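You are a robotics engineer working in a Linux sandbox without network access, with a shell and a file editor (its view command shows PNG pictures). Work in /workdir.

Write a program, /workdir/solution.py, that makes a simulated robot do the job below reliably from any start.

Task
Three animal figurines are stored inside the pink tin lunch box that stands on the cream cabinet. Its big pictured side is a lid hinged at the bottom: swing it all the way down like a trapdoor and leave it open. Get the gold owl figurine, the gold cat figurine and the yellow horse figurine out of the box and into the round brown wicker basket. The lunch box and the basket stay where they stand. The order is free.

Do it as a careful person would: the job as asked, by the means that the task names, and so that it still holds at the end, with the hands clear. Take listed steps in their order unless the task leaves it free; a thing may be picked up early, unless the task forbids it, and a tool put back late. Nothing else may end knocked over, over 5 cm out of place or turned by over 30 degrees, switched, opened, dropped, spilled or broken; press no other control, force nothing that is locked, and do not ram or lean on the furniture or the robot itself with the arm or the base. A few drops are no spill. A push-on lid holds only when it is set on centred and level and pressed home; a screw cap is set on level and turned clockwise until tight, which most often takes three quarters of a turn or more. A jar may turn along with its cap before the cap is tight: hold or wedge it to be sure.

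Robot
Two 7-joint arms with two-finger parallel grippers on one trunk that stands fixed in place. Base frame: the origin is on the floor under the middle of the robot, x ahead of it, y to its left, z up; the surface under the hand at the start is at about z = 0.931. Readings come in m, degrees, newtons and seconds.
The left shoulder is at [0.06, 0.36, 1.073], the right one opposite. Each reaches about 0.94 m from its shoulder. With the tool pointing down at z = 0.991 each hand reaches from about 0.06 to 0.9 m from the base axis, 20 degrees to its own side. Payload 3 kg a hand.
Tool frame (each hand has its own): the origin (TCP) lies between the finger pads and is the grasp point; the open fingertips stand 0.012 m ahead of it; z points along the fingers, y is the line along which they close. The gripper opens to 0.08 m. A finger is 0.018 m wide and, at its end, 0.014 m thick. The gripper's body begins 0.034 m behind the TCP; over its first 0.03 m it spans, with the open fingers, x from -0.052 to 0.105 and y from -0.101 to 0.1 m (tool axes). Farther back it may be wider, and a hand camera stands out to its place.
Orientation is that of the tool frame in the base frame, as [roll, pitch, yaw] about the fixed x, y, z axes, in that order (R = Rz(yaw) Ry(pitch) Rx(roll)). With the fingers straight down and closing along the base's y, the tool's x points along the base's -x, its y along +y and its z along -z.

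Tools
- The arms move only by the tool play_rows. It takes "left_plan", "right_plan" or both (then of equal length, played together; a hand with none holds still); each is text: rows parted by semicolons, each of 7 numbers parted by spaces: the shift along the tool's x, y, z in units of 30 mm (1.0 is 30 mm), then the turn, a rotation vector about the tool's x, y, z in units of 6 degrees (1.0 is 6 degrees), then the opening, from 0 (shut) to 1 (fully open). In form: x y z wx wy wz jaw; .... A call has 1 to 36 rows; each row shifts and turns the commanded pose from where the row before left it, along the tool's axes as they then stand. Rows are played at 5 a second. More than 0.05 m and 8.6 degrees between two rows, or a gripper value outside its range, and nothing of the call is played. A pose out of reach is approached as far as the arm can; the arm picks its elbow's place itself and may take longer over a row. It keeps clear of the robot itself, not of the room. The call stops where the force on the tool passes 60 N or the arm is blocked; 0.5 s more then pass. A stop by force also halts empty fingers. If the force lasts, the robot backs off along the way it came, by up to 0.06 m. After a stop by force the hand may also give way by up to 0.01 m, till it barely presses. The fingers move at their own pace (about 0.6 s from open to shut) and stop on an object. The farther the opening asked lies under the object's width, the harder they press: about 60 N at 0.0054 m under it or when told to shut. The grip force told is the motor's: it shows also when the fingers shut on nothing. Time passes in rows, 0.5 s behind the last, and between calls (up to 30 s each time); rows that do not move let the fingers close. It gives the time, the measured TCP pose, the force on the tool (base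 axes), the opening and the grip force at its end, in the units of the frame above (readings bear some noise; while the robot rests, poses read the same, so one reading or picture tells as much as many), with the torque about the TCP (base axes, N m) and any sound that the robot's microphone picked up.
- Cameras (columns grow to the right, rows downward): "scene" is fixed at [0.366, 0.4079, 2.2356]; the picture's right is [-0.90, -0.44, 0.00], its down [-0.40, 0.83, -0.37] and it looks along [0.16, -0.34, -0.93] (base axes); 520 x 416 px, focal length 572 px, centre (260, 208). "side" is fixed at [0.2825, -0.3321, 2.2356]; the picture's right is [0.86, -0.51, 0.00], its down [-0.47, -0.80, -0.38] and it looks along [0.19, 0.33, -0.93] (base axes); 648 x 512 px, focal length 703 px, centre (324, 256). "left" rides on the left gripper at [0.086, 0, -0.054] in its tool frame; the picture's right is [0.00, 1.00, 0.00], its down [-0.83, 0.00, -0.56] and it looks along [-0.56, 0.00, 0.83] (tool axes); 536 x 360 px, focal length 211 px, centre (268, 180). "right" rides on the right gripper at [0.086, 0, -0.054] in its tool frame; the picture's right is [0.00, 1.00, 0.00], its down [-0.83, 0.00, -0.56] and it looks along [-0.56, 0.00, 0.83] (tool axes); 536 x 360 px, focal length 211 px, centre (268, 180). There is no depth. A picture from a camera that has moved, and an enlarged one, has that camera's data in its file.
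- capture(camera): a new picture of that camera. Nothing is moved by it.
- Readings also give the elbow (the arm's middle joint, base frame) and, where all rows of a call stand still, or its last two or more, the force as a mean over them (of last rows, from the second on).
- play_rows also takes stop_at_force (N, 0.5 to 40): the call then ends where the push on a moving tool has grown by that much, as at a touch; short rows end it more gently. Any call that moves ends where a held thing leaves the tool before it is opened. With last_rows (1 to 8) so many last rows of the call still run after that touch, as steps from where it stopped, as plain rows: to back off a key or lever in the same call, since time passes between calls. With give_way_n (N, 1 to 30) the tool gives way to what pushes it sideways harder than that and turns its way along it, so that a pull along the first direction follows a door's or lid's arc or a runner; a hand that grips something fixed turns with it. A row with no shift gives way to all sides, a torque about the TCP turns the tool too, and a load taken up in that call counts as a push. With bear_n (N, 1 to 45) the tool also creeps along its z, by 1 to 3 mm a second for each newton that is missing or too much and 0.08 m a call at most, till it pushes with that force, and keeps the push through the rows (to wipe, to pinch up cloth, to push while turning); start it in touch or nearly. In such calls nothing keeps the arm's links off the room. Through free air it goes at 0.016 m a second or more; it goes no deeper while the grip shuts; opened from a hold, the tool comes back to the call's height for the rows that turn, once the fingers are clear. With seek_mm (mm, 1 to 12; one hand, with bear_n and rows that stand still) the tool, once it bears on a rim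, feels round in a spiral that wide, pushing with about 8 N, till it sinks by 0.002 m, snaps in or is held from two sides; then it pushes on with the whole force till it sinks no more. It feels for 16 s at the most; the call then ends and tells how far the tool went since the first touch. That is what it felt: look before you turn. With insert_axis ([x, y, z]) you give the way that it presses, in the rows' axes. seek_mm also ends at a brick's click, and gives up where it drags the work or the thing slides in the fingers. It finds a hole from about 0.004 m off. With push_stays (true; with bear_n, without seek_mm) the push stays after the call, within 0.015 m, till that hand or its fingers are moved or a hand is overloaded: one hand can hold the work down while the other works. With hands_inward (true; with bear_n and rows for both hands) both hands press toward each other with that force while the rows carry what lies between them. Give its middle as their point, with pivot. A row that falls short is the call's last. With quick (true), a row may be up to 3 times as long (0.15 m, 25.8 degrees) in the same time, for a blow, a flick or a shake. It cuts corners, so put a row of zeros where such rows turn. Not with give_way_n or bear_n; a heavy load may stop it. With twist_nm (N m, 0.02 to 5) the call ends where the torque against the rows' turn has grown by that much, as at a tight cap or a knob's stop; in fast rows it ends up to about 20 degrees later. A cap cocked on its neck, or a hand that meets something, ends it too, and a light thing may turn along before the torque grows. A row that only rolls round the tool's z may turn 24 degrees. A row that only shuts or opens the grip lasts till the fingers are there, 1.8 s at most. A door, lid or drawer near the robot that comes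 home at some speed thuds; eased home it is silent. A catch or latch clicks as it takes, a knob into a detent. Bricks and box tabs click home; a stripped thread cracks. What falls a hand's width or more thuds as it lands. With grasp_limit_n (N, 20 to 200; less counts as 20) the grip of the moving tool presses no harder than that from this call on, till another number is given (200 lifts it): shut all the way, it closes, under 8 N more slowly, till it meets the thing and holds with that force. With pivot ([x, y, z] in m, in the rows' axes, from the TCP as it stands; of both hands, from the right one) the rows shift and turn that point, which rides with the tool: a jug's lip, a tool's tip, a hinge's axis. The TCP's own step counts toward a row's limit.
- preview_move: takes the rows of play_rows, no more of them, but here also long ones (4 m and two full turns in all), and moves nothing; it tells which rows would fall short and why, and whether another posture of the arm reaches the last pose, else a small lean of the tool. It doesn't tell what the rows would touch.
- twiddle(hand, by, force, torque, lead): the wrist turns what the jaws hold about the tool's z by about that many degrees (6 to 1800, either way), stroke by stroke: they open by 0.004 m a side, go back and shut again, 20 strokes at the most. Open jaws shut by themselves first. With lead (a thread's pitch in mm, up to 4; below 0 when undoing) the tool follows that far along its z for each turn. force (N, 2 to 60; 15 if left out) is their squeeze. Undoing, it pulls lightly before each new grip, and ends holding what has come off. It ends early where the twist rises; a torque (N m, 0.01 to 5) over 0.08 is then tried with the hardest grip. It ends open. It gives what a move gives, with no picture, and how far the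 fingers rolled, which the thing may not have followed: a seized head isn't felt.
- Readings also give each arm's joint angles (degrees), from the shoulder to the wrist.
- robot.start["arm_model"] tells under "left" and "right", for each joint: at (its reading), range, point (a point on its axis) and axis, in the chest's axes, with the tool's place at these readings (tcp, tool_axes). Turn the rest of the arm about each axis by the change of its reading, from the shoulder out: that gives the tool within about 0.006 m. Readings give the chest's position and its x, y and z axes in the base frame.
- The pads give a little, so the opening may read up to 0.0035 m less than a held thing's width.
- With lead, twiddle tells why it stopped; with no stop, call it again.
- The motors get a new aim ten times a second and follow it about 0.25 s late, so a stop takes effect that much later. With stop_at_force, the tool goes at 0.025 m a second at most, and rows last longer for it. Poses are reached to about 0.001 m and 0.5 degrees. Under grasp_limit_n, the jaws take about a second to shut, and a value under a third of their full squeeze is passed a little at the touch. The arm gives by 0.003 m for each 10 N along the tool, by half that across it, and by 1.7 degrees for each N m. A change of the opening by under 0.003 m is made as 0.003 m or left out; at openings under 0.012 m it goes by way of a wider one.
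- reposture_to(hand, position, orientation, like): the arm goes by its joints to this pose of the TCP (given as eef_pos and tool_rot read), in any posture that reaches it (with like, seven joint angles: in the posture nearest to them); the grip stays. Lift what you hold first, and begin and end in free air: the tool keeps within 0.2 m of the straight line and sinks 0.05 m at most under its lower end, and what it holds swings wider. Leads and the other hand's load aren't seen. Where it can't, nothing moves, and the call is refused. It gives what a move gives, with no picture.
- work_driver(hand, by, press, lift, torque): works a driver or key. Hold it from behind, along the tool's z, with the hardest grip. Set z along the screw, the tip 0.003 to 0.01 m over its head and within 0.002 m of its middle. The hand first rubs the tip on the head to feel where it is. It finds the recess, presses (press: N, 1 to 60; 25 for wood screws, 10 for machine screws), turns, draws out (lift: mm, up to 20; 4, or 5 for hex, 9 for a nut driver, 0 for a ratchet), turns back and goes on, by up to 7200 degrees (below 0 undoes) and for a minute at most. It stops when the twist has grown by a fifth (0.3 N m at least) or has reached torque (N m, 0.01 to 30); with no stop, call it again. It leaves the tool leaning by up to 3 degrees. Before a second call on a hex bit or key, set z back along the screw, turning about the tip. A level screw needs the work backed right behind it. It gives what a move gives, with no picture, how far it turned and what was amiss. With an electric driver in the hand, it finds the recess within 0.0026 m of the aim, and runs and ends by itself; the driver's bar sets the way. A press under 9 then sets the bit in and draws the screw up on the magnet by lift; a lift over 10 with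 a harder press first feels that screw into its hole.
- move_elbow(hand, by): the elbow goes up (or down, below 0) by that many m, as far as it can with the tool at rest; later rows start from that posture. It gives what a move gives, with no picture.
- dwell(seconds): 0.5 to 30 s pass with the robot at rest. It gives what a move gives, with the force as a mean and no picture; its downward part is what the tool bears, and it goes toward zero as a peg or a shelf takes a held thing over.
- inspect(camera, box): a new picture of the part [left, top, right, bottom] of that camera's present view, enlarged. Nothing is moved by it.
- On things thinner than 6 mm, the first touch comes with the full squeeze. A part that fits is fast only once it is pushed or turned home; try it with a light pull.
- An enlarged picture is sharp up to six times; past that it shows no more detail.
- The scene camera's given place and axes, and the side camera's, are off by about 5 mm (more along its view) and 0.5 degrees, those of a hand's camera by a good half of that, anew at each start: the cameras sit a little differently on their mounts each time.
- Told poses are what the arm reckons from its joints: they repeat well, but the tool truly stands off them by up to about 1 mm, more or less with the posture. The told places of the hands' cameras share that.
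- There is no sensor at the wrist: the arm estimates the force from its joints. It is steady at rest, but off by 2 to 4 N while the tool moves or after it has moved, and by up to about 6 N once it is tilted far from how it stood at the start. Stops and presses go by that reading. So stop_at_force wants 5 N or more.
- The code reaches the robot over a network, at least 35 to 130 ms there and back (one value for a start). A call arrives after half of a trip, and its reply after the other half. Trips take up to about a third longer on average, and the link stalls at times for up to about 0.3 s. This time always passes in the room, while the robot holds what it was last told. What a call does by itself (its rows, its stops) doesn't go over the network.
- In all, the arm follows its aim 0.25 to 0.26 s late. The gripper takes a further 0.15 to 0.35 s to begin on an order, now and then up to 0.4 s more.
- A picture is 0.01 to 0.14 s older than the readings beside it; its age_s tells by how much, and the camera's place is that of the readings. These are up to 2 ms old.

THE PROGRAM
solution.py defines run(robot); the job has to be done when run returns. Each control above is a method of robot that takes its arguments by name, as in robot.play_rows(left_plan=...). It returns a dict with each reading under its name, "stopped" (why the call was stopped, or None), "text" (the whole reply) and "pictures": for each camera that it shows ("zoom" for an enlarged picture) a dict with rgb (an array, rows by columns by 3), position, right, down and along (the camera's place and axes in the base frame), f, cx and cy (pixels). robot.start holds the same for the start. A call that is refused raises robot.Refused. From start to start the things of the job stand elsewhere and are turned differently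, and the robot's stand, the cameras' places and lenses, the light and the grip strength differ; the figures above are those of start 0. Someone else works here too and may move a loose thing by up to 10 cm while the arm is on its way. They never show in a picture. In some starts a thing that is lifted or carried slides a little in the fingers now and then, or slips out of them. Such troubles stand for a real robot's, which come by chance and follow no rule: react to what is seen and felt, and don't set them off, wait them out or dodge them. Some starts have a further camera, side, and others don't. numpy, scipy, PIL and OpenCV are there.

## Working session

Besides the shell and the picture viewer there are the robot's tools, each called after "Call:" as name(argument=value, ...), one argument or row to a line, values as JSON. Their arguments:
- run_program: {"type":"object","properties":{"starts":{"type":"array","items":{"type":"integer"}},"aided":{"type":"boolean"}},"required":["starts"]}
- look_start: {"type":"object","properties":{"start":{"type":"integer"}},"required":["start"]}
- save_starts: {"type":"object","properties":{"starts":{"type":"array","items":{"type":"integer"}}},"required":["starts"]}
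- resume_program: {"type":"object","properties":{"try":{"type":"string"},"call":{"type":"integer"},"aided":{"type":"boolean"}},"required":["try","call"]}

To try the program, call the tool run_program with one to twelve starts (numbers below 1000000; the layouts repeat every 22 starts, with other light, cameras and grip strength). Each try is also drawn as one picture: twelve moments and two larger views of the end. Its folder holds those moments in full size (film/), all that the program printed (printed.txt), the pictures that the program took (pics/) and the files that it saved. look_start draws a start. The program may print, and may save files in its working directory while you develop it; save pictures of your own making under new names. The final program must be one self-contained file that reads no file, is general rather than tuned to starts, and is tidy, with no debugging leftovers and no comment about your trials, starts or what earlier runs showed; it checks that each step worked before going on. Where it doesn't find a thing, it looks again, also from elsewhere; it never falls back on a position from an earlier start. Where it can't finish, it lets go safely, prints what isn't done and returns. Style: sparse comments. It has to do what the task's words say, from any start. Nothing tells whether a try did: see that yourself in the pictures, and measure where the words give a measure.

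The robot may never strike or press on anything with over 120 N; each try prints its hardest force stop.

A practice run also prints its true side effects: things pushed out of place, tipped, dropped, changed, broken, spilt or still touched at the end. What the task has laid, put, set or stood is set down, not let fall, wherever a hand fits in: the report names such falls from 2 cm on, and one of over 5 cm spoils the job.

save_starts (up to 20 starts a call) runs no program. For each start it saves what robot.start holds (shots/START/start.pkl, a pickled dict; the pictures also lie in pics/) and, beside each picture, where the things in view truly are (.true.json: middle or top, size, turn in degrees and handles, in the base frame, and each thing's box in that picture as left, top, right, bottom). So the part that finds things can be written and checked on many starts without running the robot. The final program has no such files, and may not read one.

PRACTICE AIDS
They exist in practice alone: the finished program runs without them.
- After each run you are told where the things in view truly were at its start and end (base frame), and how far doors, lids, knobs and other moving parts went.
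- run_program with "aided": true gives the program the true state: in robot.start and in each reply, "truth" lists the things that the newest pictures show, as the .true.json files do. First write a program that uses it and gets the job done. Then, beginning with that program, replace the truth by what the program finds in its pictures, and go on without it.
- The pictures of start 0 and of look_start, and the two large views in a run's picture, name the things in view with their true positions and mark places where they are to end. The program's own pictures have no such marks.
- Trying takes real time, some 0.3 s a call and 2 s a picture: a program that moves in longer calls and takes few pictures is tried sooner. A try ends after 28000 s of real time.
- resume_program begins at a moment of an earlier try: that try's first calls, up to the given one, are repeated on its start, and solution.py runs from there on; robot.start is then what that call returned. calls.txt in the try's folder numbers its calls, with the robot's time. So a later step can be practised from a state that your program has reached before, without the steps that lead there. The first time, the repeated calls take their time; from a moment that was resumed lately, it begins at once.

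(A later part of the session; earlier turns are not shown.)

```bash
cd /workdir && cat dev/p5_plan.py
```

```text
# ---------------------------------------------------------------- planning the lid and the transfers

LIFTS = (0.026, 0.018, 0.01)
EASY, RISKY = 7, 13  # costs of a transfer


def lid_stroke(box, lean, aside, flip):
    """Tool poses and openings: into the gap behind the lid, then down with the lid resting on the near finger."""
    hinge = box.frame[:3, 3] + aside * box.frame[:3, 1]
    length = box.LID * box.scale

    def tool(tip, tilt):
        return aim(tip + TIP * box.up_lid(tilt), -box.up_lid(tilt), flip * box.frame[:3, 1])

    lid_edge = hinge + length * box.up_lid(box.angle) + 0.002 * box.up_lid(box.angle - 90)
    box_edge = hinge + box.scale * box.frame[:3, :3] @ (box.FRONT, 0, box.TOP)
    inward = box.up_lid(lean - 90)
    play = min(((box_edge - lid_edge) @ inward - FINGER) / 2, 0.008)
    opening = 0.022
    middle = lid_edge + (play - opening / 2) * inward
    poses = [tool(middle + back * box.up_lid(lean), lean) for back in (0.05, 0.008, -0.013)]
    openings = [opening] * 3
    # Half way down the hand stands still and the opening fingers lower the lid; this keeps the palm off the top.
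    first, halfway, opened, last = np.clip(box.angle + np.array([8, 8, 18, 18]), (0, 35, 45, 82.5), 82.5)
    stages = [(first, lean, opening, 0.016), (halfway, 40, opening, 0.016), (opened, 40, FULL_OPEN, 0.016),
              (opened, 40, FULL_OPEN, 0.016), (last, 35, FULL_OPEN, 0.012)]
    for before, after, count in zip(stages, stages[1:], (10, 10, 3, 14)):
        for angle, tilt, opening, depth in np.linspace(before, after, count):
            edge = hinge + length * box.up_lid(angle) - 0.002 * box.up_lid(angle - 90)
            poses.append(tool(edge - depth * box.up_lid(tilt) + opening / 2 * box.up_lid(tilt - 90), tilt))
            openings.append(opening)
    return poses, openings


def plan_lid(rig, room):
    """The lean, place and flip for the lid's stroke, the hand for it and the posture to begin in."""
    options = list(product((10, 18, 25), (0.04, -0.04, 0.075, -0.075), (1, -1)))
    paths = np.array([lid_stroke(room.box, *option)[0] for option in options])[:, [0, 2, 5, 9, 12, 22, 30, 35, 39]]
    bare = replace(room, with_lid=False)
    gaps = bare.clearance(paths[:, :-2], PALM).min(1)
    costs = 0.04 * np.array(options)[:, 0] + 5 * np.maximum(1 - gaps / 0.015, 0) ** 2
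    index, hand, posture = rig.choose(bare, paths, costs)
    return options[index], hand, posture


@dataclass
class Transfer:
    """One pick and place, as poses of the tool."""
    hand: str
    posture: np.ndarray
    ready: np.ndarray
    grasp: np.ndarray
    width: float
    opening: float
    cost: float
    lifted_posture: np.ndarray
    way: list = None
    goal: np.ndarray = None
    fall: float = 0.0
    basket: Basket = None  # where the basket stood when a goal in it was chosen


def cost_of(transfer):
    return transfer.cost if transfer else np.inf


def backed_off(tools, by=0.06):
    return shifted(tools, -by * tools[..., :3, 2])


def grasp_poses(figure, from_above):
    """Tool poses that grip the upright figurine, each with the width there and a cost."""
    axes = figure.frame[:3, :3]
    for grip in figure.shape.grips:
        point = figure.frame[:3, 3] + figure.scale * axes @ grip.point
        if from_above:
            step, leans, shorts = 15.0, range(-30, 31, 10), (0.0, 0.004)
        else:
            step, leans, shorts = 7.5, (*range(-85, -39, 5), *range(40, 86, 5)), (-0.002, 0.001)
        closings = heading(np.arange(0, 180, step)) if grip.across is None else [axes @ grip.across]
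        for closing, sign, lean, short in product(closings, (1, -1), leans, shorts):
            y = sign * closing
            z = turn(y, lean) @ unit(y * y[2] - UP)
            yield aim(point - short * z, z, np.cross(y, z)), grip.width * figure.scale, grip.cost + 150 * short


def plain_grasps(room, figure, from_above):
    """Grasps of an upright figurine at which the hand fits in, as arrays: tool poses, widths, openings and costs."""
    tools, widths, costs = map(np.array, zip(*grasp_poses(figure, from_above)))
    others = room.without(figure.name)
    ways = np.stack([backed_off(tools, by) for by in (0, 0.015, 0.035, 0.06)], 1)
    palm = np.minimum(room.clearance(ways, PALM).min(1),
                      (room.shelf_distance(to_world(ways, PALM[:, :3])) - PALM[:, 3]).min((1, 2)) / 2.5)
    openings, best = np.zeros(len(tools)), np.full(len(tools), -1.0)
    for width, play in product(set(widths), (0.002, 0.003, 0.004, 0.006, 0.010)):
        some = np.flatnonzero((widths == width) & (palm > 0.002))
        fingers = others.clearance(ways[some, :3], finger_balls(width + 2 * play)).min(1, initial=1)
        better = np.minimum(fingers, play) > best[some]
        best[some[better]], openings[some[better]] = np.minimum(fingers, play)[better], width + 2 * play
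    costs = costs + 4 * np.maximum(1 - palm / 0.012, 0) ** 2 + 4 * np.maximum(1 - best / 0.007, 0) ** 2
    keep = [i for i in np.argsort(costs) if best[i] > 0]
    return tools[keep], widths[keep], openings[keep], costs[keep]


def contacts(figure, tools):
    """The figurine's skin in each tool's frame, and for each finger: where it would touch, the normal there, how
    far out it has to pass, and a cost that grows near the pad's edge and if the figurine meets the palm."""
    seen = np.linalg.inv(tools) @ figure.frame
    points = to_world(seen, figure.shape.skin * figure.scale).astype(np.float32)
    x, y, z = np.moveaxis(points, -1, 0)
    sides = np.array([y, -y]) - ((np.abs(x) > 0.009) | (z > TIP - 0.002))
    reach = sides - 0.6 * np.maximum(-0.007 - z, 0)
    weights = np.exp(np.maximum(reach - reach.max(-1, keepdims=True), -0.02) / 0.001)
    weights /= weights.sum(-1, keepdims=True)
    touches = np.einsum("snp,npi->sni", weights, points)
    touches[..., 1] = reach.max(-1) * [[1], [-1]]
    normals = np.einsum("nij,snj->sni", seen[:, :3, :3], weights @ figure.shape.normals)
    costs = (300 * np.maximum(np.abs(touches[..., ::2]) - 0.004, 0).sum(-1)
             + 0.4e6 * np.maximum(touches[..., 2] - 0.001, 0) ** 2
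             + 500 * np.maximum(-0.031 - (z + (np.abs(x) > 0.025)).min(-1), 0) + 50 * (reach.max(-1).sum(0) < 0.005))
    return points, touches, normals / np.maximum(norm(normals), 0.8)[..., None], sides.max(-1), costs


def pinch(figure, depth, tools):
    """Centres the tools on what lies between their fingers. A grip costs more the less it holds, and if the
    figurine can't hang down from it by the given depth."""
    points, touches, normals, sides, costs = contacts(figure, tools)
    line, middle = unit(touches[0] - touches[1] + 0.002 * EY), touches[..., 1].mean(0)
    openings = 2 * (sides - [middle, -middle]).max(0) + 0.008
    costs = (costs.sum(0) + 12 * (3 - line[:, 1] - ((normals[0] - normals[1]) * line).sum(-1))
             + 25 * norm((figure.middle - tools[:, :3, 3])[:, :2]) + 1000 * np.maximum(openings - FULL_OPEN, 0)
             + 150 * np.maximum(depth - (0.85 * points[..., 2] + 0.5 * np.abs(points[..., 0])).max(-1), 0))
    return (shifted(tools, middle[:, None] * tools[:, :3, 1]), (touches[0] - touches[1])[:, 1],
            np.clip(openings, 0, FULL_OPEN), costs)


def hook(figure, box, tools):
    """Sets the inner finger of the open hand beside the figurine, as far behind it as can be."""
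    _, touches, normals, sides, costs = contacts(figure, tools)
    inward = tools[:, :3, 1] @ box.frame[:3, 0]
    inner, sign = ((inward < 0).astype(int), np.arange(len(tools))), np.sign(inward)
    costs = costs[inner] + 30 * (1 - sign * normals[inner][:, 1]) + 30 * np.maximum(0.75 - np.abs(inward), 0)
    aside = sign * (sides[inner] + 0.003 - FULL_OPEN / 2)
    return shifted(tools, aside[:, None] * tools[:, :3, 1]), 0 * aside, np.full(len(tools), FULL_OPEN), costs


def bred_grasps(room, figure, fitted, random):
    """Holds of any kind, bred from random ones, for a figurine that lies or stands in a corner."""
    def rated(tools):
        tools, widths, openings, costs = fitted(tools)
        ways = np.stack([shifted(tools, 0.003 * UP), *(backed_off(tools, by) for by in (0, 0.02, 0.05))], 1)
        opened = hand[:, :3] + openings[:, None, None, None] / 2 * np.outer(sides, EY)
        gaps = others.distance(to_world(ways, opened)) - hand[:, 3]
        least = gaps.min((1, 2))
        costs += 8 * np.clip(1 - least / 0.006, 0, 1.5) ** 2 + 100 * np.maximum(0.001 - gaps, 0).sum((1, 2))
        return [tools, widths, openings, costs, least]

    others, count = room.without(figure.name), 3000
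    hand = np.vstack([PALM, finger_balls(0)])
    sides = np.sign(hand[:, 1]) * (np.arange(len(hand)) >= len(PALM))
    yaws = random.uniform(-1, 1, count) * (70 if room.box.holds(figure) else 180)
    axes = (room.box.frame[:3, :3] @ turn(UP, yaws) @ turn(EY, random.uniform(90, 180, count))
            @ turn(UP, random.normal(0, 15, count) + random.choice((0, 180), count)))
    best = rated(pose(random.choice(figure.shape.skin * figure.scale, count) @ figure.frame[:3, :3].T
                      + figure.frame[:3, 3], axes))
    for count, step in zip(np.geomspace(500, 150, 24).astype(int), np.geomspace(1, 0.2, 24)):
        order = np.argsort(best[3])[:count]
        best = [column[order] for column in best]
        for _ in range(2):
            tried = rated(best[0] @ pose(random.normal(0, 0.003 * step, (count, 3)),
                                         turn(random.normal(0, 7 * step, (count, 3)), 1)))
            better = tried[3] < best[3]
            for column, new in zip(best, tried):
                column[better] = new[better]
    keep = [i for i in np.argsort(best[3]) if best[4][i] > 0 and best[3][i] < 16]
    return [column[keep] for column in best[:4]]


def reachable_grasps(rig, room, grasps):
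    """The best grasps for each hand and each lean of the tool."""
    tools, widths, openings, costs = (column[:300] for column in grasps)
    if not len(tools):
        return []
    paths = np.stack([backed_off(tools), tools, shifted(tools, 0.015 * UP)], 1)
    kinds = np.round(np.column_stack([tools[:, 2, 0] * 10, tools[:, 2, 3] * 500]))
    found = []
    for hand in HANDS:
        first, last, cost = rig.best_postures(room, hand, paths)
        cost, taken = cost + costs, []
        for i in np.argsort(cost)[:np.isfinite(cost).sum()]:
            if taken.count(tuple(kinds[i])) < 2:
                taken.append(tuple(kinds[i]))
                found.append(Transfer(hand, first[i], paths[i, 0], tools[i], widths[i], openings[i], cost[i], last[i]))
    return sorted(found, key=cost_of)


def in_hand(figure, tool):
    balls = figure.balls()
    return np.column_stack([to_local(tool, balls[:, :3]), balls[:, 3]])


def resting(tools, load, level):
    """The tool poses raised or lowered so that the load just touches the level."""
    lowest = (to_world(tools, load[:, :3])[..., 2] - load[:, 3]).min(-1)
    return shifted(tools, np.multiply.outer(level - lowest, UP))


def basket_spots(room, figure, anywhere):
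    """Places on the basket's floor, with costs: near the wall and close up, to leave room for the rest."""
    basket = room.basket
    ring = (basket.TAPER * basket.radius - basket.WALL - 0.03) * heading(np.arange(0, 360, 20.0))
    spots = basket.foot + np.vstack([ring, 1.17 * ring, 0.5 * ring[::2], np.zeros(3)])
    costs = np.repeat((0, 0.5, 1.5, 2), (18, 18, 9, 1))
    inside = [other.balls() for other in room.without(figure.name).figures.values() if basket.holds(other)]
    if inside:
        gap = balls_distance(spots * (1, 1, 0), np.vstack(inside) * (1, 1, 0, 1)) - figure.shape.foot_radius
        costs += 150 * np.maximum(0.008 - gap, 0) + 100 * np.maximum(gap - 0.01, 0) * (len(inside) == 1)
    keep = np.flatnonzero(costs < costs.min() + (3 if anywhere else 0.45))
    keep = keep[::1 + len(keep) // (20 if anywhere else 8)]
    return spots[keep], costs[keep]


def basket_goals(rig, room, figure, transfer, spots, spot_costs):
    """Ways to end the transfer in the basket, with the figurine as low and as upright as the hand allows."""
    basket, others = room.basket, room.without(figure.name)
    load = in_hand(figure, transfer.grasp)
    hand = np.vstack([PALM + (0, 0, 0, 0.003), finger_balls(transfer.width + 0.012) + (0, 0, 0, 0.001), load])
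    grasp, middle = transfer.grasp[:3, :3], to_local(transfer.grasp, figure.middle)
    axis = grasp.T @ figure.frame[:3, 2]
    plumb = aim(np.zeros(3), -UP, np.cross(UP, grasp[:, 1]))[:3, :3]
    tilted = [grasp] if figure.upright else plumb @ turn(EY, np.array([-32, -16, 0, 16, 32]))
    options = list(product(tilted, range(-160, 161, 20), range(len(spots))))
    options = [options[i] for i in rig.random.permutation(len(options))[:400]]
    axes = turn(UP, [yaw for _, yaw, _ in options]) @ np.array([axes for axes, _, _ in options])
    tools = resting(pose(spots[[spot for _, _, spot in options]] - axes @ middle, axes), load,
                    basket.foot[2] + basket.FLOOR)
    costs = np.array([spot_costs[spot] + 0.004 * abs(yaw) for _, yaw, spot in options]) + 1 - axes[:, 2] @ axis
    found, waiting = [], np.flatnonzero(rig.arms[transfer.hand].within_reach(tools))
    outside = replace(others, basket=None, figures={}).clearance(tools[waiting], PALM, floors=False)
    costs[waiting] += 3 * np.maximum(1 - outside / 0.02, 0) ** 2
    waiting = waiting[outside > 0.005]
    for fall in (0, 0.003, 0.006, 0.009, 0.012, 0.016, 0.022, 0.03, 0.038):
        raised = shifted(tools[waiting], fall * UP)
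        fits = Room(room.table, basket=basket).clearance(raised, hand, floors=False) > 0
        fits[fits] = others.clearance(raised[fits], hand, floors=False) > 0
        found += [replace(transfer, goal=goal, fall=fall, basket=basket, cost=transfer.cost + cost + 250 * fall)
                  for goal, cost in zip(raised[fits], costs[waiting[fits]])]
        waiting = waiting[~fits]
        if len(found) > 30:
            break
    return found


def ways_to_basket(room, figure, transfer):
    """Corner points of the carry: straight across, round the box's corner, or over the box."""
    load = in_hand(figure, transfer.grasp)
    ends = np.array([transfer.grasp, transfer.goal])
    up, over = resting(ends, load, room.basket.foot[2] + room.basket.height + 0.03)
    start, end = to_local(room.box.frame, ends[:, :3, 3])
    corner = between(up, over, 2)[0]
    corner[:2, 3] = to_world(room.box.frame, np.array([(min(start[0], -0.13), end[1], 0)]))[0, :2]
    high = resting(ends, load, room.table + 0.235)
    return [([up, between(up, over, 2)[0], over], 0.0), ([up, corner, over], 0.3), ([*high, over], 1.5)]


def best_carry(rig, room, figure, transfers):
    """The cheapest of the transfers whose way is clear for load, hand and arm."""
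    others, best = room.without(figure.name), None
    transfers = sorted(transfers, key=cost_of)
    for first in range(0, len(transfers), 90):
        if cost_of(best) < transfers[first].cost + 0.7:
            break
        for hand in HANDS:
            batch, paths = [], []
            for transfer in transfers[first:first + 90]:
                if transfer.hand != hand:
                    continue
                corners = [transfer.grasp, *transfer.way, transfer.goal]
                path = np.array([step for a, b in zip(corners, corners[1:]) for step in between(a, b, 10)])
                load = in_hand(figure, transfer.grasp)
                palm, gaps = (others.clearance(path, balls, floors=False) for balls in (PALM, load))
                if palm.min() > min(palm[0] - 0.002, 0.001) and gaps.min() > min(gaps[0], 0) - 0.001:
                    tight = 4 * max(1 - np.minimum(palm, gaps)[-31:-10].min() / 0.028, 0) ** 2
                    batch.append(replace(transfer, cost=transfer.cost + tight))
                    paths.append(path[1::2])
            if batch:
                starts = np.array([transfer.lifted_posture for transfer in batch])
                costs = rig.track(others, hand, starts, np.array(paths))[2] + [transfer.cost for transfer in batch]
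                if costs.min() < cost_of(best):
                    best = replace(batch[costs.argmin()], cost=costs.min())
    return best


def plan_to_basket(rig, room, figure, grasps, anywhere):
    spots = basket_spots(room, figure, anywhere)
    goals = [goal for transfer in grasps for goal in basket_goals(rig, room, figure, transfer, *spots)]
    goals = sorted(goals, key=cost_of)[:300]
    return best_carry(rig, room, figure, [replace(goal, way=way, cost=goal.cost + cost)
                                          for goal in goals for way, cost in ways_to_basket(room, figure, goal)])


def plan_to_lid(rig, room, figure, grasps):
    """Draws the figurine out onto the open lid, where it can be gripped from above."""
    box, options = room.box, []
    side = np.sign(to_local(box.frame, room.basket.foot)[1])
    inward = to_local(box.frame, figure.balls()[:, :3])[:, 0].max()
    outward = -np.clip(inward + 0.027, 0, 0.13) * box.frame[:3, 0]
    # A foot that touches the lid's edge would take the box along, so it is swung inward before the lift.
    swing = turn(box.frame[:3, 1], -5 * (figure.upright and box.holds(figure) and inward < 0.055))
    spots = ((0.125, 0.045, 0), (0.125, 0, 0.3), (0.10, 0.045, 0.8), (0.125, -0.045, 1))
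    for transfer, (out, aside, cost), yaw, lift in product(grasps[:16], spots, (0, -20, 20), LIFTS):
        spot = to_world(box.lid_frame(), box.scale * np.array([(0.002, side * aside, out)]))[0]
        grasp, axes = transfer.grasp, turn(UP, yaw) @ transfer.grasp[:3, :3]
        goal = resting(pose(spot - axes @ to_local(grasp, figure.middle), axes), in_hand(figure, grasp), spot[2])
        swung = pose(grasp[:3, 3] + 0.003 * UP, swing @ grasp[:3, :3])
        way = [swung, shifted(swung, (lift - 0.003) * UP), shifted(grasp, max(lift, 0.016) * UP + outward),
               shifted(goal, 0.02 * UP)]
        options.append(replace(transfer, way=way, goal=goal, cost=transfer.cost + cost + 0.01 * abs(yaw) - 60 * lift))
    return best_carry(rig, room, figure, options)


def plan_forward(rig, room, figure, grasps):
    """Draws a figurine from the back of the box to its front, when the hand has no room to lift it."""
    balls = figure.balls()
    by = (to_local(room.box.frame, balls[:, :3])[:, 0] - balls[:, 3]).min() - 0.005
    options = []
    for transfer, aside in product(grasps[:16] if by > 0.006 else [], (0, -0.4, 0.4)):
        ends = [transfer.grasp, shifted(transfer.grasp, by * room.box.frame[:3, :3] @ (-1, aside, 0))]
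        cost = 1 + 30 * abs(to_local(room.box.frame, ends[1][:3, 3])[1])
        options.append(replace(transfer, way=[shifted(end, 0.003 * UP) for end in ends], goal=ends[1],
                               cost=transfer.cost + cost))
    return best_carry(rig, room, figure, options)


def plan_stage(rig, room, figure, grasps):
    grasps = reachable_grasps(rig, room, grasps)
    staged = plan_to_lid(rig, room, figure, grasps)
    return plan_forward(rig, room, figure, grasps) if not staged and room.box.holds(figure) else staged


def plan_transfer(rig, room, figure, bold):
    """Into the basket if the hand can get low enough there with it, else to a better place on the lid."""
    def bred(hold, detail):
        return bred_grasps(room, figure, partial(hold, figure, detail), rig.random)

    direct, staged, inside = None, None, room.box.holds(figure)
    if not inside:
        grasps = (reachable_grasps(rig, room, plain_grasps(room, figure, True)) if figure.upright else
                  reachable_grasps(rig, room, bred(pinch, room.basket.height - 0.03))[:24])
        for anywhere in (False, True):
            direct = plan_to_basket(rig, room, figure, grasps, anywhere) or direct
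            if direct and direct.fall < (0.017 if anywhere else 0.01):
                return direct
        if direct and (bold or norm(figure.middle - room.box.point(-0.12, 0, 0.03)) < 0.06):
            return direct
    if figure.upright:
        staged = plan_stage(rig, room, figure, plain_grasps(room, figure, False))
    if cost_of(staged) > EASY:
        staged = min(staged, plan_stage(rig, room, figure, bred(pinch, 0)), key=cost_of)
    if inside and cost_of(staged) > EASY and not bold:
        raise Stuck(f"the {figure.name} is hard to get at")
    if inside and cost_of(staged) > RISKY:
        staged = plan_forward(rig, room, figure, reachable_grasps(rig, room, bred(hook, room.box))) or staged
    if not (staged or direct):
        raise Stuck(f"no way found to take the {figure.name}")
    return staged or direct


def plan_onward(rig, room, figure, transfer):
    """A new way into the basket for a figurine that is already held."""
    held = replace(transfer, grasp=rig.tool(transfer.hand), lifted_posture=rig.joints(transfer.hand))
    onward = plan_to_basket(rig, room, figure, [held], True)
    if not onward:
        raise Trouble("the basket can't be reached with this grip")
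    return onward


def plan_retreat(room, tool, opening):
    """Two steps up or back, whichever leaves the hand more room."""
    balls, ways = np.vstack([PALM, finger_balls(opening)]), []
    for first in (shifted(tool, 0.055 * UP), backed_off(tool, 0.055)):
        for second in (shifted(first, 0.04 * UP), backed_off(first, 0.04)):
            gaps = room.clearance(np.array(between(tool, first, 6) + between(first, second, 3)), balls)
            ways.append((np.minimum(gaps, 0.01).sum(), [first, second]))
    return max(ways, key=SCORE)[1]


def plan_views(rig, room, mount, target, radius, elevation):
    """A hand and two postures in which its camera sees the surroundings of the target from different sides."""
    cameras, costs = [], []
    bearings = np.arange(90, 270, 15) + rig.random.uniform(0, 15)
    distance = np.clip(2.3 * radius, 0.23, 0.34)
    for bearing, height, farther, roll in product(bearings, (25, 38, 52, 68), (0, 0.04), (0, 180)):
        away = room.box.frame[:3, :3] @ turn(UP, bearing) @ turn(EY, -height)
        camera = aim(target + (distance + farther) * away[:, 0], -away[:, 0], turn(away[:, 0], roll) @ -away[:, 1])
        cameras.append(camera @ pose(np.zeros(3), turn(EX, -8)))
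        costs.append(0.02 * abs(height - elevation) + 0.005 * abs(bearing - 180) + 5 * farther)
    tools = np.array(cameras) @ np.linalg.inv(mount)
    eyes = np.array(cameras)[:, :3, 3]
    keep = ((room.clearance(tools, HAND_OUTLINE) > 0.035)
            & (room.shelf_distance(np.linspace(eyes, target, 8)[:-1]).min(0) > 0.02))
    tools, eyes, costs = tools[keep], eyes[keep], np.array(costs)[keep]
    marks = np.vstack([target, target + 0.6 * radius * heading(np.arange(0, 360, 45.0))])
    shown = replace(room, figures={}).shows(np.repeat(eyes, len(marks), 0), np.tile(marks, (len(eyes), 1)))
    costs -= 4 * shown.reshape(-1, len(marks)).mean(1)
    apart = np.degrees(norm(unit(eyes - target)[:, None] - unit(eyes - target)))
    offers = [(np.inf, None, None)]
    for hand in HANDS if len(tools) else ():
        q, _, cost = rig.best_postures(room, hand, tools[:, None], 6)
        cost += costs + 0.5 * rig.parked(hand)
        pairs = cost[:, None] + cost + 0.15 * np.maximum(42 - apart, 0) + 0.004 * norm(q[:, None] - q)
        pair = q[list(np.unravel_index(pairs.argmin(), pairs.shape))]
        offers.append((pairs.min(), hand, pair[np.argsort(norm(pair - rig.joints(hand)))]))
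    cost, hand, postures = min(offers, key=SCORE)
    if not np.isfinite(cost):
        raise Stuck("no clear place to look from")
    return hand, postures
```

```bash
cd /workdir && cat dev/p6_sight.py; cat dev/harness.py dev/ed.py dev/summ.sh build.sh
```

```text
# ---------------------------------------------------------------- pictures

CAMERAS = ("scene", "side", *HANDS)
MERIT = attrgetter("merit")
WIDE, NARROW = (0.025, 0.018, 0.012, 0.008), (0.008, 0.005, 0.003, 0.002)
MEDIUM = (0.012, *NARROW)
TO_TONES = np.array([[1 / 3, 1 / 3, 1 / 3], [1, -1, 0], [0, -1, 1]], np.float32).T


def ramp(value, no, yes):
    """Runs from -1 at no to 1 at yes."""
    return np.clip(2 * (value - no) / (yes - no) - 1, -1, 1)


def sample(image, pixels):
    spots = np.clip(pixels, -99, 9999).astype(np.float32).reshape(len(pixels), -1, 2)
    return cv2.remap(image, spots, None, cv2.INTER_LINEAR).reshape(pixels.shape[:-1] + image.shape[2:])


def lattice(frame, xs, ys):
    return to_world(frame, np.stack(np.meshgrid(xs, ys, 0.0, indexing="ij"), -1)[:, :, 0])


def camera_frame(picture):
    return aim(picture["position"], np.array(picture["along"]), np.array(picture["right"]))


class View:
    """A picture as tones: the logarithms of brightness, red over green and blue over green."""

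    def __init__(self, camera, picture, robot_balls):
        self.index = CAMERAS.index(camera)
        self.told = camera_frame(picture)
        self.frame = self.told
        self.focal, self.centre = picture["f"], np.array([picture["cx"], picture["cy"]]) - 0.5
        rgb = cv2.GaussianBlur(np.asarray(picture["rgb"], np.float32), (0, 0), 0.8)
        self.glare = (rgb.max(-1) > 250).astype(np.float32)
        self.tones, self.plain = np.log(rgb + 12) @ TO_TONES, (rgb + 12) @ TO_TONES
        away = robot_balls[:, :3] - self.eye
        cover = np.sqrt(np.maximum(norm(away) ** 2 - robot_balls[:, 3] ** 2, 0))
        free = (self.rays(4) @ away.T < cover).all(-1)
        self.free = cv2.resize(free.astype(np.float32), rgb.shape[1::-1], interpolation=cv2.INTER_NEAREST)

    @property
    def eye(self):
        return self.frame[:3, 3]

    def corrected(self, offset):
        return self.told @ pose(offset[:3], turn(offset[3:], 1))

    def rays(self, step):
        rows, columns = self.tones.shape[:2]
        pixels = np.stack(np.meshgrid(np.arange(0, columns, step), np.arange(0, rows, step)), -1) + (step - 1) / 2
        flat = (pixels - self.centre) / self.focal
        return unit(np.dstack([flat, np.ones(flat.shape[:2])])) @ self.frame[:3, :3].T

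    def project(self, points, frame=None):
        local = to_local(self.frame if frame is None else frame, points)
        return self.centre + self.focal * local[..., :2] / np.maximum(local[..., 2:], 1e-4)

    def pixels_per_metre(self, points):
        return self.focal / np.maximum(to_local(self.frame, points)[..., 2], 0.02)

    def commonest_tone(self, points):
        """The commonest of the brighter tones at the points; None if few of them are in sight."""
        pixels = self.project(points.reshape(-1, 3))
        tones = sample(self.tones, pixels)[sample(self.free * (1 - self.glare), pixels) > 0.99]
        if len(tones) < 40:
            return None
        tones = tones[tones[:, 0] > np.percentile(tones[:, 0], 95) - 0.4]
        tones = tones[::1 + len(tones) // 400]
        alike = norm((tones[:, None] - tones) / (0.25, 0.03, 0.03)) < 1
        return tones[alike[alike.sum(1).argmax()]].mean(0)

    def find_edges(self, strokes, span):
        """Looks across each stroke for an edge. Gives the normals, the distances in pixels, and which had one."""
        ends = self.project(strokes)
        along = unit(ends[:, 1] - ends[:, 0])
        normals = along[:, ::-1] * (1, -1)
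        reach = np.maximum(span * self.pixels_per_metre(strokes[:, 0]), 3)[:, None]
        share = np.linspace(-1, 1, 49)
        spots = (ends[:, None, :1] + (reach * share)[..., None, None] * normals[:, None, None]
                 + np.linspace(-3, 3, 4)[:, None] * along[:, None, None])
        step = (np.maximum(reach / 24, 1) * normals)[:, None, None]
        ahead, behind = sample(self.plain, spots + step).mean(2), sample(self.plain, spots - step).mean(2)
        contrast = norm((ahead - behind) * (1, 2, 2)) / ahead[..., :1].mean(1).clip(12)
        peaks = (contrast == ndimage.maximum_filter1d(contrast, 3, axis=1)) & (np.abs(share) < 1) & (contrast > 0.05)
        merit = peaks * contrast / (contrast + 0.2) * np.exp(-share ** 2)
        return normals, reach[:, 0] * share[merit.argmax(1)], peaks.any(1)


def visible_strokes(thing, view, room):
    strokes, shown = thing.outline(view.eye)
    pixels = view.project(strokes[:, 0])
    inside = (pixels > 4).all(1) & (pixels < np.array(view.free.shape[::-1]) - 5).all(1)
    shown = np.flatnonzero(shown & inside & (sample(view.free, pixels) > 0.99))
    return shown[room.shows(view.eye, strokes[shown, 0])]


def in_sight(figure, views, room):
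    others = room.without(figure.name)
    return all(len(visible_strokes(figure, view, others)) > 0.4 * figure.outline(view.eye)[1].sum() for view in views)


@dataclass
class Fit:
    """A thing with its covariance. If the cameras' offsets are found with it, they follow it in the covariance."""
    thing: object
    covariance: np.ndarray
    offsets: np.ndarray = None
    share: float = 0.0  # of the visible outline that met an edge
    count: int = 0

    @property
    def merit(self):
        return self.share * self.count / (self.count + 20)


def edge_equations(prior, change, view, room, span):
    """For each visible stroke: how it moves with the unknowns, its distance to an edge, its scale, if it has one."""
    def slopes(places):
        return ((np.array(places) - view.project(strokes[:, 0])) * normals).sum(-1).T / 1e-5

    own = len(change) - (0 if prior.offsets is None else prior.offsets.size)
    slot = slice(own + 6 * view.index, own + 6 * view.index + 6)
    if prior.offsets is not None:
        view.frame = view.corrected(prior.offsets[view.index] + change[slot])
    thing = prior.thing.changed(change[:own])
    shown = visible_strokes(thing, view, room.with_thing(thing))
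    jacobian = np.zeros((len(shown), len(change)))
    if not len(shown):
        return jacobian, [], [], np.zeros(0, bool)
    strokes = thing.outline(view.eye)[0][shown]
    normals, distances, found = view.find_edges(strokes, span)
    jacobian[:, :own] = slopes([view.project(prior.thing.changed(change[:own] + step).outline(view.eye)[0][shown, 0])
                                for step in 1e-5 * np.eye(own)])
    if prior.offsets is not None:
        offset = prior.offsets[view.index] + change[slot]
        jacobian[:, slot] = slopes([view.project(strokes[:, 0], view.corrected(offset + step))
                                    for step in 1e-5 * np.eye(6)])
    return jacobian, distances, view.pixels_per_metre(strokes[:, 0]), found


def fit_edges(prior, views, room, spans, change=None):
    """Draws the outline onto the edges in the views: an iterated Kalman update with a narrowing search."""
    change = np.zeros(len(prior.covariance)) if change is None else change
    for span in spans:
        columns = zip(*(edge_equations(prior, change, view, room, span) for view in views))
        jacobian, distances, scales, found = map(np.concatenate, columns)
        if len(found) < 15:
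            return replace(prior, share=0.0, count=0)
        targets = distances + jacobian @ change
        for width in (0.8, 0.5, 0.3, 0.25):
            misses = targets - jacobian @ change
            weights = found * (1 + (misses / (width * np.maximum(span * scales, 3))) ** 2) ** -2
            weights /= 1 + ((0.001 + 0.1 * span) * scales) ** 2
            information = np.linalg.inv(prior.covariance) + jacobian.T * weights @ jacobian
            change = np.linalg.solve(information, jacobian.T * weights @ targets)
    offsets = None if prior.offsets is None else prior.offsets + change[-prior.offsets.size:].reshape(-1, 6)
    share = (found & (np.abs(misses) < 0.7 + 0.0005 * scales)).mean()
    return Fit(prior.thing.changed(change), np.linalg.inv(information), offsets, share, len(found))


def best_fit(prior, views, room, spans, tries, enough=0.85):
    """Fits from several first guesses, till one is good."""
    draws = np.random.default_rng(3).multivariate_normal(np.zeros(len(prior.covariance)), prior.covariance, tries - 1)
    best = fit_edges(prior, views, room, spans)
    for change in 0.7 * draws:
        if best.share > enough or not best.count:
            break
        best = max(best, fit_edges(prior, views, room, spans, change), key=MERIT)
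    return best


def refit(thing, play, views, room):
    """Fits a thing where it was, or near by if that is clearly better."""
    fit = fit_edges(Fit(thing, play / 100), views, room, NARROW[2:]) if views else Fit(thing, play)
    if fit.count > 25 and fit.share < 0.88:
        moved = best_fit(Fit(thing, play), views, room, NARROW, 8, 0.9)
        if moved.share > fit.share + 0.08 and moved.count > 0.8 * fit.count:
            return moved
    return fit


def spread(*sigmas):
    return np.diag(np.hstack(sigmas) ** 2)


def pink(view):
    light, red, blue = cv2.split(view.tones)
    return np.minimum(ramp(0.5 * red + blue + 0.12 * np.minimum(light, 0), 0.02, 0.1),
                      ramp(light + red, -0.9, -0.5))


def brown(view):
    light, red, blue = cv2.split(view.tones)
    return np.minimum.reduce([ramp(light, -0.45, -0.75), ramp(red, -0.05, 0.08), ramp(red + blue, 0.65, 0.45)])


def votes(views, maps, points):
    """What the views' maps say of the points, summed; a view that doesn't show a point says nothing."""
    return sum(sample(shade * view.free, view.project(points)) for view, shade in zip(views, maps))


def summits(scores, count):
    tops = np.flatnonzero(scores == ndimage.maximum_filter(scores, 7))
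    return zip(*np.unravel_index(tops[np.argsort(-scores.flat[tops])[:count]], scores.shape))


def guess_box(views, room):
    """The place where a block of the box's size looks pink from all sides."""
    floor = lattice(pose(room.table * UP), np.arange(0.2, 1.2, 0.01), np.arange(-0.8, 0.8, 0.01))
    maps = [pink(view) for view in views]
    column = sum(votes(views, maps, floor + height * UP) for height in (0.01, 0.05, 0.13, 0.17))
    patch = lattice(np.eye(4), *[np.arange(-14, 15) * 0.01] * 2)
    yaws = np.arange(-70, 71, 5)
    depth = (Box.BACK + 0.01) / 2
    stamps = [1 + ramp(block_distance(patch @ turn(UP, yaw), (-depth, -Box.HALF, -1), (depth, Box.HALF, 1)),
                       0.005, -0.005) for yaw in yaws]
    scores = np.array([cv2.filter2D(column, -1, stamp / stamp.sum()) for stamp in stamps])
    if room.box:
        scores[:, norm(floor - room.box.point(depth, 0, 0)) > 0.16] = -99
    k, i, j = next(summits(scores, 1))
    frame = pose(floor[i, j] + Box.HINGE * UP - depth * heading(yaws[k]), turn(UP, yaws[k]))
    return replace(room.box, frame=frame) if room.box else Box(frame, 1.0, 8)


def guess_baskets(views, room):
    """Places on the top where a tub of the basket's size looks brown from all sides, and what is round it doesn't."""
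    floor = lattice(pose(room.table * UP), np.arange(0.1, 1.2, 0.01), np.arange(-0.9, 0.9, 0.01))
    maps = [brown(view) for view in views]
    column = sum(votes(views, maps, floor + height * UP) for height in (0.04, 0.07, 0.095))
    radius = norm(lattice(np.eye(4), *[np.arange(-12, 13) * 0.01] * 2))
    inner, outer = radius < 0.075, (radius > 0.085) & (radius < 0.125)
    scores = cv2.filter2D(column, -1, inner / inner.sum() - 0.8 * outer / outer.sum())
    scores[(room.inland(floor) < 0) | (room.shelf_distance(floor) < 0.04) | (room.box.distance(floor) < 0.04)] = -99
    return [Basket(floor[i, j], 0.081, 0.097) for i, j in summits(scores, 3)]


def find_shelf(views, frame):
    """The near corner of the dark shelf beside the box, as a frame that is square with the box's."""
    floor = lattice(frame, np.arange(-0.6, 0.2, 0.005), np.arange(0.08, 0.55, 0.005))
    seen = np.array([votes([view], [ramp(view.tones @ (1, -3, 0), -0.6, -1)], floor) for view in views])
    dark = np.where(seen.min(0) < 0, seen.min(0), seen.max(0))
    stamp = np.zeros((41, 41))
    stamp[14:, 14:] = -1 / (27 ** 2 - 21 ** 2)
    stamp[20:, 20:] = 1 / 21 ** 2
    scores = cv2.filter2D(dark, -1, stamp, borderType=cv2.BORDER_CONSTANT)
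    spot = next(summits(scores, 1))
    return pose(floor[spot], frame[:3, :3]) @ pose((-0.012, -0.006, 0)) if scores[spot] > 1 else None


def find_top(views, frame):
    """The front, back and right edges of the cabinet's top, in the box's frame."""
    steps = np.arange(-0.9, 0.6, 0.005)
    floor, profiles = lattice(frame, steps, steps), np.zeros((3, len(steps)))
    for view in views:
        pixels = view.project(floor)
        tones, free = sample(view.tones, pixels), (sample(view.free, pixels) > 0.99) & (steps < 0.2)
        cream = free & (norm(tones / (0.5, 0.1, 0.1)) < 1)
        for profile, (axis, way) in zip(profiles, ((0, -1), (0, 1), (1, -1))):
            step = np.minimum(norm((np.roll(tones, -2 * way, axis) - tones) * (1, 3, 3)), 0.15) ** 2
            inside = cream & np.roll(cream, 4 * way, axis)
            profile += (step * inside * np.roll(free, -2 * way, axis)).sum(1 - axis)
    beyond = [steps < -0.1, steps > Box.BACK - 0.01, steps < -0.2]
    return tuple(steps[np.argmax(profiles * beyond, 1)])


def clues(view, name, room, place):
    """Per pixel: how much it looks like the figurine, and the direction of the edge there (as a doubled angle)."""
    size = view.free.shape[::-1]
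    per_mm = view.pixels_per_metre(place) / 1000
    shrink = min(1.3 / per_mm, 1)
    tones = cv2.resize(view.tones, None, fx=shrink, fy=shrink, interpolation=cv2.INTER_AREA)
    per_mm *= shrink
    down, across = np.gradient(tones * np.float32((1, 1.5, 1.5)), axis=(0, 1))
    strength = (across ** 2 + down ** 2).sum(-1)
    edges = np.dstack([(across ** 2 - down ** 2).sum(-1), 2 * (across * down).sum(-1)]) / (strength[..., None] + 0.003)
    light, red, blue = cv2.split(tones)
    yellow = ramp(blue, -0.25, -0.5)
    green = np.minimum(ramp(red, 0, -0.1), ramp(light, -0.5, -0.8))
    if name == "owl":
        busy = np.uint8(np.clip(np.sqrt(strength) * per_mm * 2000, 0, 255))
        look = np.minimum(ramp(cv2.medianBlur(busy, 2 * int(3 + 4 * per_mm) + 1) / 2000, 0.025, 0.06), -yellow)
    else:
        look = yellow if name == "cat" else np.maximum(yellow, green)
    maps = cv2.resize(np.dstack([look, cv2.GaussianBlur(edges, (0, 0), per_mm)]).astype(np.float32), size)
    free = view.free.copy()
    for other in room.without(name).figures.values():
        for ball in other.balls():
            radius = (ball[3] + 0.001) * view.pixels_per_metre(ball[:3])
            cv2.circle(free, view.project(ball[:3]).clip(-9999, 9999).astype(int), int(radius), 0, -1)
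    return maps * free[..., None]


def likeness(figure, views, maps, shifts, room=None):
    """How well the figurine, at each of the shifts, agrees with the views."""
    total, count = np.zeros(len(shifts)), 0
    for view, seen in zip(views, maps):
        strokes, shown = figure.outline(view.eye)
        strokes = strokes[visible_strokes(figure, view, room) if room else shown]
        if len(strokes) < 20:
            continue
        ends = view.project(strokes)
        x, y = unit(ends[:, 1] - ends[:, 0]).T
        outward = np.column_stack([-y, x]) * np.maximum(0.0025 * view.pixels_per_metre(figure.middle), 2)
        pixels = view.project(strokes[:, 0] + shifts[:, None])
        on, inside, outside = (sample(seen, pixels + way * outward) for way in (0, -1, 1.5))
        core = sample(seen, view.project(figure.balls()[12:, :3] + shifts[:, None]))[..., 0].mean(1)
        total += (on[..., 1] * (y * y - x * x) - on[..., 2] * 2 * x * y
                  + 0.2 * (inside[..., 0] - outside[..., 0]) + 0.15 * core[:, None]).sum(1)
        count += len(strokes)
    return total / (count + 15)


def stances(name, scale, upright):
    """The figurine standing or lying in all directions, on the level 0 and with its middle over the origin."""
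    def laid(axes):
        figure = Figure(name, pose(np.zeros(3), axes), scale)
        balls = figure.balls()
        return figure.shifted((*-figure.middle[:2], (balls[:, 3] - balls[:, 2]).max()))

    def lying(roll):
        return min((laid(turn(EY, tilt) @ turn(UP, roll)) for tilt in range(70, 115, 3)), key=lambda f: f.middle[2])

    rolls = range(0, 360, 30 if name == "horse" else 90)
    return [laid(turn(UP, yaw) @ figure.frame[:3, :3])
            for figure in ([laid(np.eye(3))] if upright else map(lying, rolls)) for yaw in range(0, 360, 15)]


def best_shift(figure, views, maps, step):
    shifts = lattice(np.eye(4), *[np.arange(-6, 7) * step] * 2).reshape(-1, 3)
    scores = likeness(figure, views, maps, shifts)
    return scores.max(), figure.shifted(shifts[scores.argmax()])


def settled(figure, room):
    balls = figure.balls()
    return figure.shifted((room.level(balls[:, :3]) + balls[:, 3] - balls[:, 2]).max() * UP)


def tumble(guess, views, maps, room):
    """Rolls and tilts a figurine at random, in ever smaller steps, and keeps each step that fits the views better."""
    random = np.random.default_rng(4)
    for step in np.geomspace(25, 4, 100):
        figure = settled(guess[1].changed([0, 0, 0, *random.normal(0, step, 3), 0]), room)
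        guess = max(guess, best_shift(figure, views, maps, step / 10000), key=SCORE)
    return guess[1]


def refine_figure(figure, views, maps, room, play=0.006):
    """Fits the figurine to the edges near by. Returns its likeness and the figurine."""
    loose = 1 if figure.upright else 4
    covariance = spread(play, play, 0.0007 * loose, loose, loose, 15, 0.012)
    covariance[3:6, 3:6] += 200 * np.outer(figure.frame[:3, 2], figure.frame[:3, 2])
    figure = fit_edges(Fit(figure, covariance), views, room, (0.004, 0.003, 0.003, 0.002)).thing
    return likeness(figure, views, maps, np.zeros((1, 3)), room.without(figure.name))[0], figure


def colour_heat(upright, views, maps, room, floor):
    """For each place on the floor, how much the space over it has the figurine's colour."""
    heat = 0
    for view, seen in zip(views, maps):
        shown = room.shows(view.eye, floor.reshape(-1, 3) + 0.025 * UP).reshape(floor.shape[:2])
        for height in (0.005, 0.025, 0.042, 0.06) if upright else (0.01, 0.02, 0.03):
            heat += np.maximum(sample(seen[..., 0], view.project(floor + height * UP)), -0.4) * shown
    return cv2.GaussianBlur(heat, (0, 0), 1.9)


def outline_heat(figures, views, maps, floor):
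    """For each place on the floor, the best likeness of the figures when they are put there."""
    heat = np.zeros(floor.shape[:2])
    for tile in product([slice(first, first + 19) for first in range(0, len(floor), 19)], repeat=2):
        places = floor[tile].reshape(-1, 3)
        middle = places.mean(0)
        heat[tile].flat = np.max([likeness(f.shifted(middle), views, maps, places - middle) for f in figures], 0)
    return heat


def find_figure(last, views, room, around, radius):
    """Searches the surfaces round a place. Returns the best likeness and the figurine that has it."""
    name, others = last.name, room.without(last.name)
    maps = [clues(view, name, room, around) for view in views]
    floor = lattice(pose(around), *[np.arange(-radius, radius, 0.004)] * 2)
    floor[..., 2] = room.level(floor)
    taken = (others.distance(floor + 0.025 * UP, floors=False) < 0.007) | (room.inland(floor) < -0.01)
    guesses = []
    for upright in (True, False):
        figures = stances(name, last.scale, upright)
        # The owl mirrors what is round it and has no colour to go by.
        heat = (outline_heat(figures[:24:6 if upright else 1], views, maps, floor) if name == "owl" else
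                colour_heat(upright, views, maps, others, floor))
        found = [best_shift(figure.shifted(floor[spot]), views, maps, 0.0035)
                 for spot, figure in product(summits(np.where(taken, -99, heat), 4), figures)]
        found = [best_shift(figure, views, maps, 0.002) for _, figure in sorted(found, key=SCORE)[-12:]]
        guesses += sorted(found, key=SCORE)[-3:]
    if norm(last.middle - around) < radius:
        guesses.append(best_shift(settled(last, room), views, maps, 0.002))
    score, best = max((refine_figure(figure, views, maps, room) for _, figure in guesses), key=SCORE)
    if score > 0.5 and best.upright:
        return score, best
    askew = max((refine_figure(tumble(guess, views, maps, room), views, maps, room) for guess in guesses[2:]),
                key=SCORE)
    return askew if askew[0] > score + 0.05 else (score, best)



# ======== DEV HARNESS
import pickle,time,builtins,traceback,functools
_log=open("log.txt","w")
def log(*a): builtins.print(*a,file=_log,flush=True)
np.set_printoptions(precision=4, suppress=True, linewidth=200)
T={}; DATA=[]; JOB=[]; LABEL=['']; EVENTS=[]
def absorb(rep):
    for t in rep.get('truth',[]):
        if 'figurine' in t['name'] and t['size'][2]>0.1: continue
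        T[t['name']]=t
def _call(s,control,_old=Rig.call,**kw):
    try: rep=_old(s,control,**kw)
    except Trouble as e: log('   !!',e); EVENTS.append('refused'); raise
    absorb(rep); s.ncalls=getattr(s,'ncalls',0)+1
    if control in('play_rows','reposture_to'):
        h=kw.get('hand') or ('left' if 'left_plan' in kw else 'right')
        log('     #%d'%s.ncalls,control[:4],h[0],rep['clock'],rep[h+'_eef_pos'],'F',rep[h+'_ft_force'],'w',rep[h+'_gripper_width'],'q',s.joints(h).round().astype(int),
              'dq %d'%np.abs(s.joints(h)-kw['like']).max() if 'like' in kw else '',JOB and 'gap %.3f'%s.clearance(JOB[0].room,h,s.joints(h)[None],False)[0],(rep['stopped'] or '')[:75])
    return rep
Rig.call=_call
def _look(s,camera,target=None,radius=None,_old=Watch.look):
    v=_old(s,camera,target,radius); rig=s.rig; p=dict(rig.state['pictures']['zoom']); p['rgb']=cv2.imencode('.png',p['rgb'])[1]
    DATA.append(dict(label=LABEL[-1],cam=camera,pic=p,truth=dict(T),tools={h:rig.tool(h) for h in HANDS},q={h:rig.joints(h) for h in HANDS},w={h:rig.width(h) for h in HANDS},
        offset=s.offsets[v.index].copy(),white=s.whites[v.index],room=dump_room(s.room)))
    log('     pic',len(DATA)-1,camera,'zoom' if radius else ''); return v
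Watch.look=_look
def dump_room(r): return dict(table=r.table,box=r.box and (r.box.frame,r.box.scale,r.box.angle),basket=r.basket and (r.basket.foot,r.basket.radius,r.basket.height),shelf=r.shelf,top=r.top,edges=r.edges,figures={n:(f.frame,f.scale) for n,f in r.figures.items()})
def fig_err(f):
    t=T.get(f.name+' figurine')
    if not t: return '%s at %s up %.2f'%(f.name,f.middle.round(3),f.frame[2,2])
    if t['tilt']>10 or not f.upright: return '%s lying? est %s up %.2f true %s tilt %s'%(f.name,f.middle.round(3),f.frame[2,2],t['centre'],t['tilt'])
    g=true_fig(f.name,t); head=lambda f:to_world(f.frame,f.scale*np.array([f.shape.grips[0].point]))[0]
    return '%s err %s %.0fdeg'%(f.name,((head(f)-head(g))*1000).round(1),norm(twist(f.frame,g.frame)))
def errs():
    r=JOB[0].room; out=[]
    if r.box and 'lunch box lid' in T:
        t=true_box(T); b=r.box; out.append('box err %s true %s'%(np.r_[to_local(t.frame,b.frame[:3,3])*1000,twist(t.frame,b.frame)[2],(b.scale-t.scale)*100,b.angle-t.angle].round(1),t.frame[:2,3]))
    elif r.box: out.append('box %s %.1f'%(r.box.frame[:3,3].round(4),r.box.angle))
    if r.basket and 'wicker basket' in T:
        t=T['wicker basket']; k=r.basket; out.append('basket err %s true %s'%((np.r_[k.foot[:2]-t['centre'][:2],k.foot[2]-t['foot_top_z'][0],k.radius-t['size'][0]/2,k.height-t['size'][2]]*1000).round(1),t['centre'][:2]))
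    elif r.basket: out.append('basket %s'%r.basket.foot.round(4))
    return ' '.join(out)
def trace(owner,name,after=None,before=lambda *a:''):
    old=globals()[name] if owner is None else getattr(owner,name)
    def new(*a,**k):
        t0=time.process_time(); LABEL.append(name+' '+str(before(*a)))
        try: r=old(*a,**k)
        except Trouble as e:
            log(LABEL[-1],'TROUBLE',e)
            if not hasattr(e,'seen'): e.seen=1; EVENTS.append(f'#{JOB[0].rig.ncalls} {LABEL[-1]}: {str(e)[:70]}')
            raise
        finally: lab=LABEL.pop()
        log(lab,'%.1fs'%(time.process_time()-t0),after(r,*a) if after else ''); return r
    if owner is None: globals()[name]=new
    else: setattr(owner,name,new)
def tr(t,*a): return t and 'hand %s lean %.0f w %.4f open %.4f fall %.3f cost %.1f %s goal %s'%(t.hand,np.degrees(np.arccos(-t.grasp[2,2])),t.width,t.opening,t.fall,t.cost,'BASKET' if t.basket else 'LID',t.goal[:3,3].round(3))
trace(None,'best_fit',lambda r,*a:'%s share %.2f n %d'%(type(r.thing).__name__,r.share,r.count))
trace(None,'plan_transfer',tr); trace(None,'plan_onward',tr); trace(None,'plan_lid',lambda r,*a:r[:2]); trace(None,'plan_views',lambda r,*a:r[0])
trace(None,'find_figure',lambda r,*a:'%.2f %s'%(r[0],fig_err(r[1])))
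trace(Watch,'compare',lambda r,*a:'%.2f %s | prior %s'%(r[0],fig_err(r[1]),fig_err(a[1])))
trace(Watch,'take_box',lambda r,*a:'%.2f '%r.share+errs())
trace(None,'refit',lambda r,*a:'%s share %.2f n %d views %d'%(type(r.thing).__name__,r.share,r.count,len(a[2])))
for n in('find_basket','check_basket','survey'): trace(Watch,n,lambda r,*a:errs())
trace(Watch,'find_furniture',lambda r,s,*a:(s.room.shelf is not None and to_local(s.room.top,s.room.shelf[:3,3]).round(3),np.round(s.room.edges,3)))
trace(Watch,'examine',lambda r,*a:len(r),lambda s,p,r:(p.round(3),r)); trace(Job,'open_lid')
for n in('line_up','grip','carry','let_go','confirm','advance'): trace(Job,n,None,lambda s,n,*a:n)
def _init(s,robot,_old=Job.__init__): _old(s,robot); JOB.append(s)
Job.__init__=_init
def run(robot,_old=run):
    absorb(robot.start)
    try: _old(robot)
    except BaseException: log(traceback.format_exc()); raise
    finally:
        pickle.dump(DATA,open('data.pkl','wb')); builtins.print('events:',EVENTS,'cpu %.0f'%time.process_time())
def sub(f,a,b):
    import glob
    f=glob.glob(f'/workdir/dev/{f}*.py')[0]
    s=open(f).read(); assert s.count(a)==1,(f,s.count(a),a); open(f,'w').write(s.replace(a,b))
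def block(f,a,b,new):
    import glob
    f=glob.glob(f'/workdir/dev/{f}*.py')[0]
    s=open(f).read(); i=s.index(a); j=s.index(b,i+1) if b else len(s); open(f,'w').write(s[:i]+new+s[j:])
#!/bin/bash
for d in "$@"; do echo "== $d"; grep -v '^     \|^let_go [a-z]* [0-9]\|^grip [a-z]* [0-9]\|^line_up [a-z]* [0-9]\|^confirm\|^carry [a-z]* [0-9]\|^advance\|^best_fit\|^refit\|^plan_views\|^take_box\|^find_basket\|^find_furn\|^check\|^open_lid  [0-9]' $d/log.txt | cut -c1-170; done
#!/bin/bash
# ./build.sh [dev|<extra dev file>]
cd /workdir; cat dev/p[0-9]*.py > solution.py
if [ -n "$1" ]; then cat dev/aid_common.py dev/harness.py >> solution.py; [ "$1" != dev ] && cat dev/$1.py >> solution.py; fi
python -c "import ast;ast.parse(open('solution.py').read())" && wc -l solution.py
```

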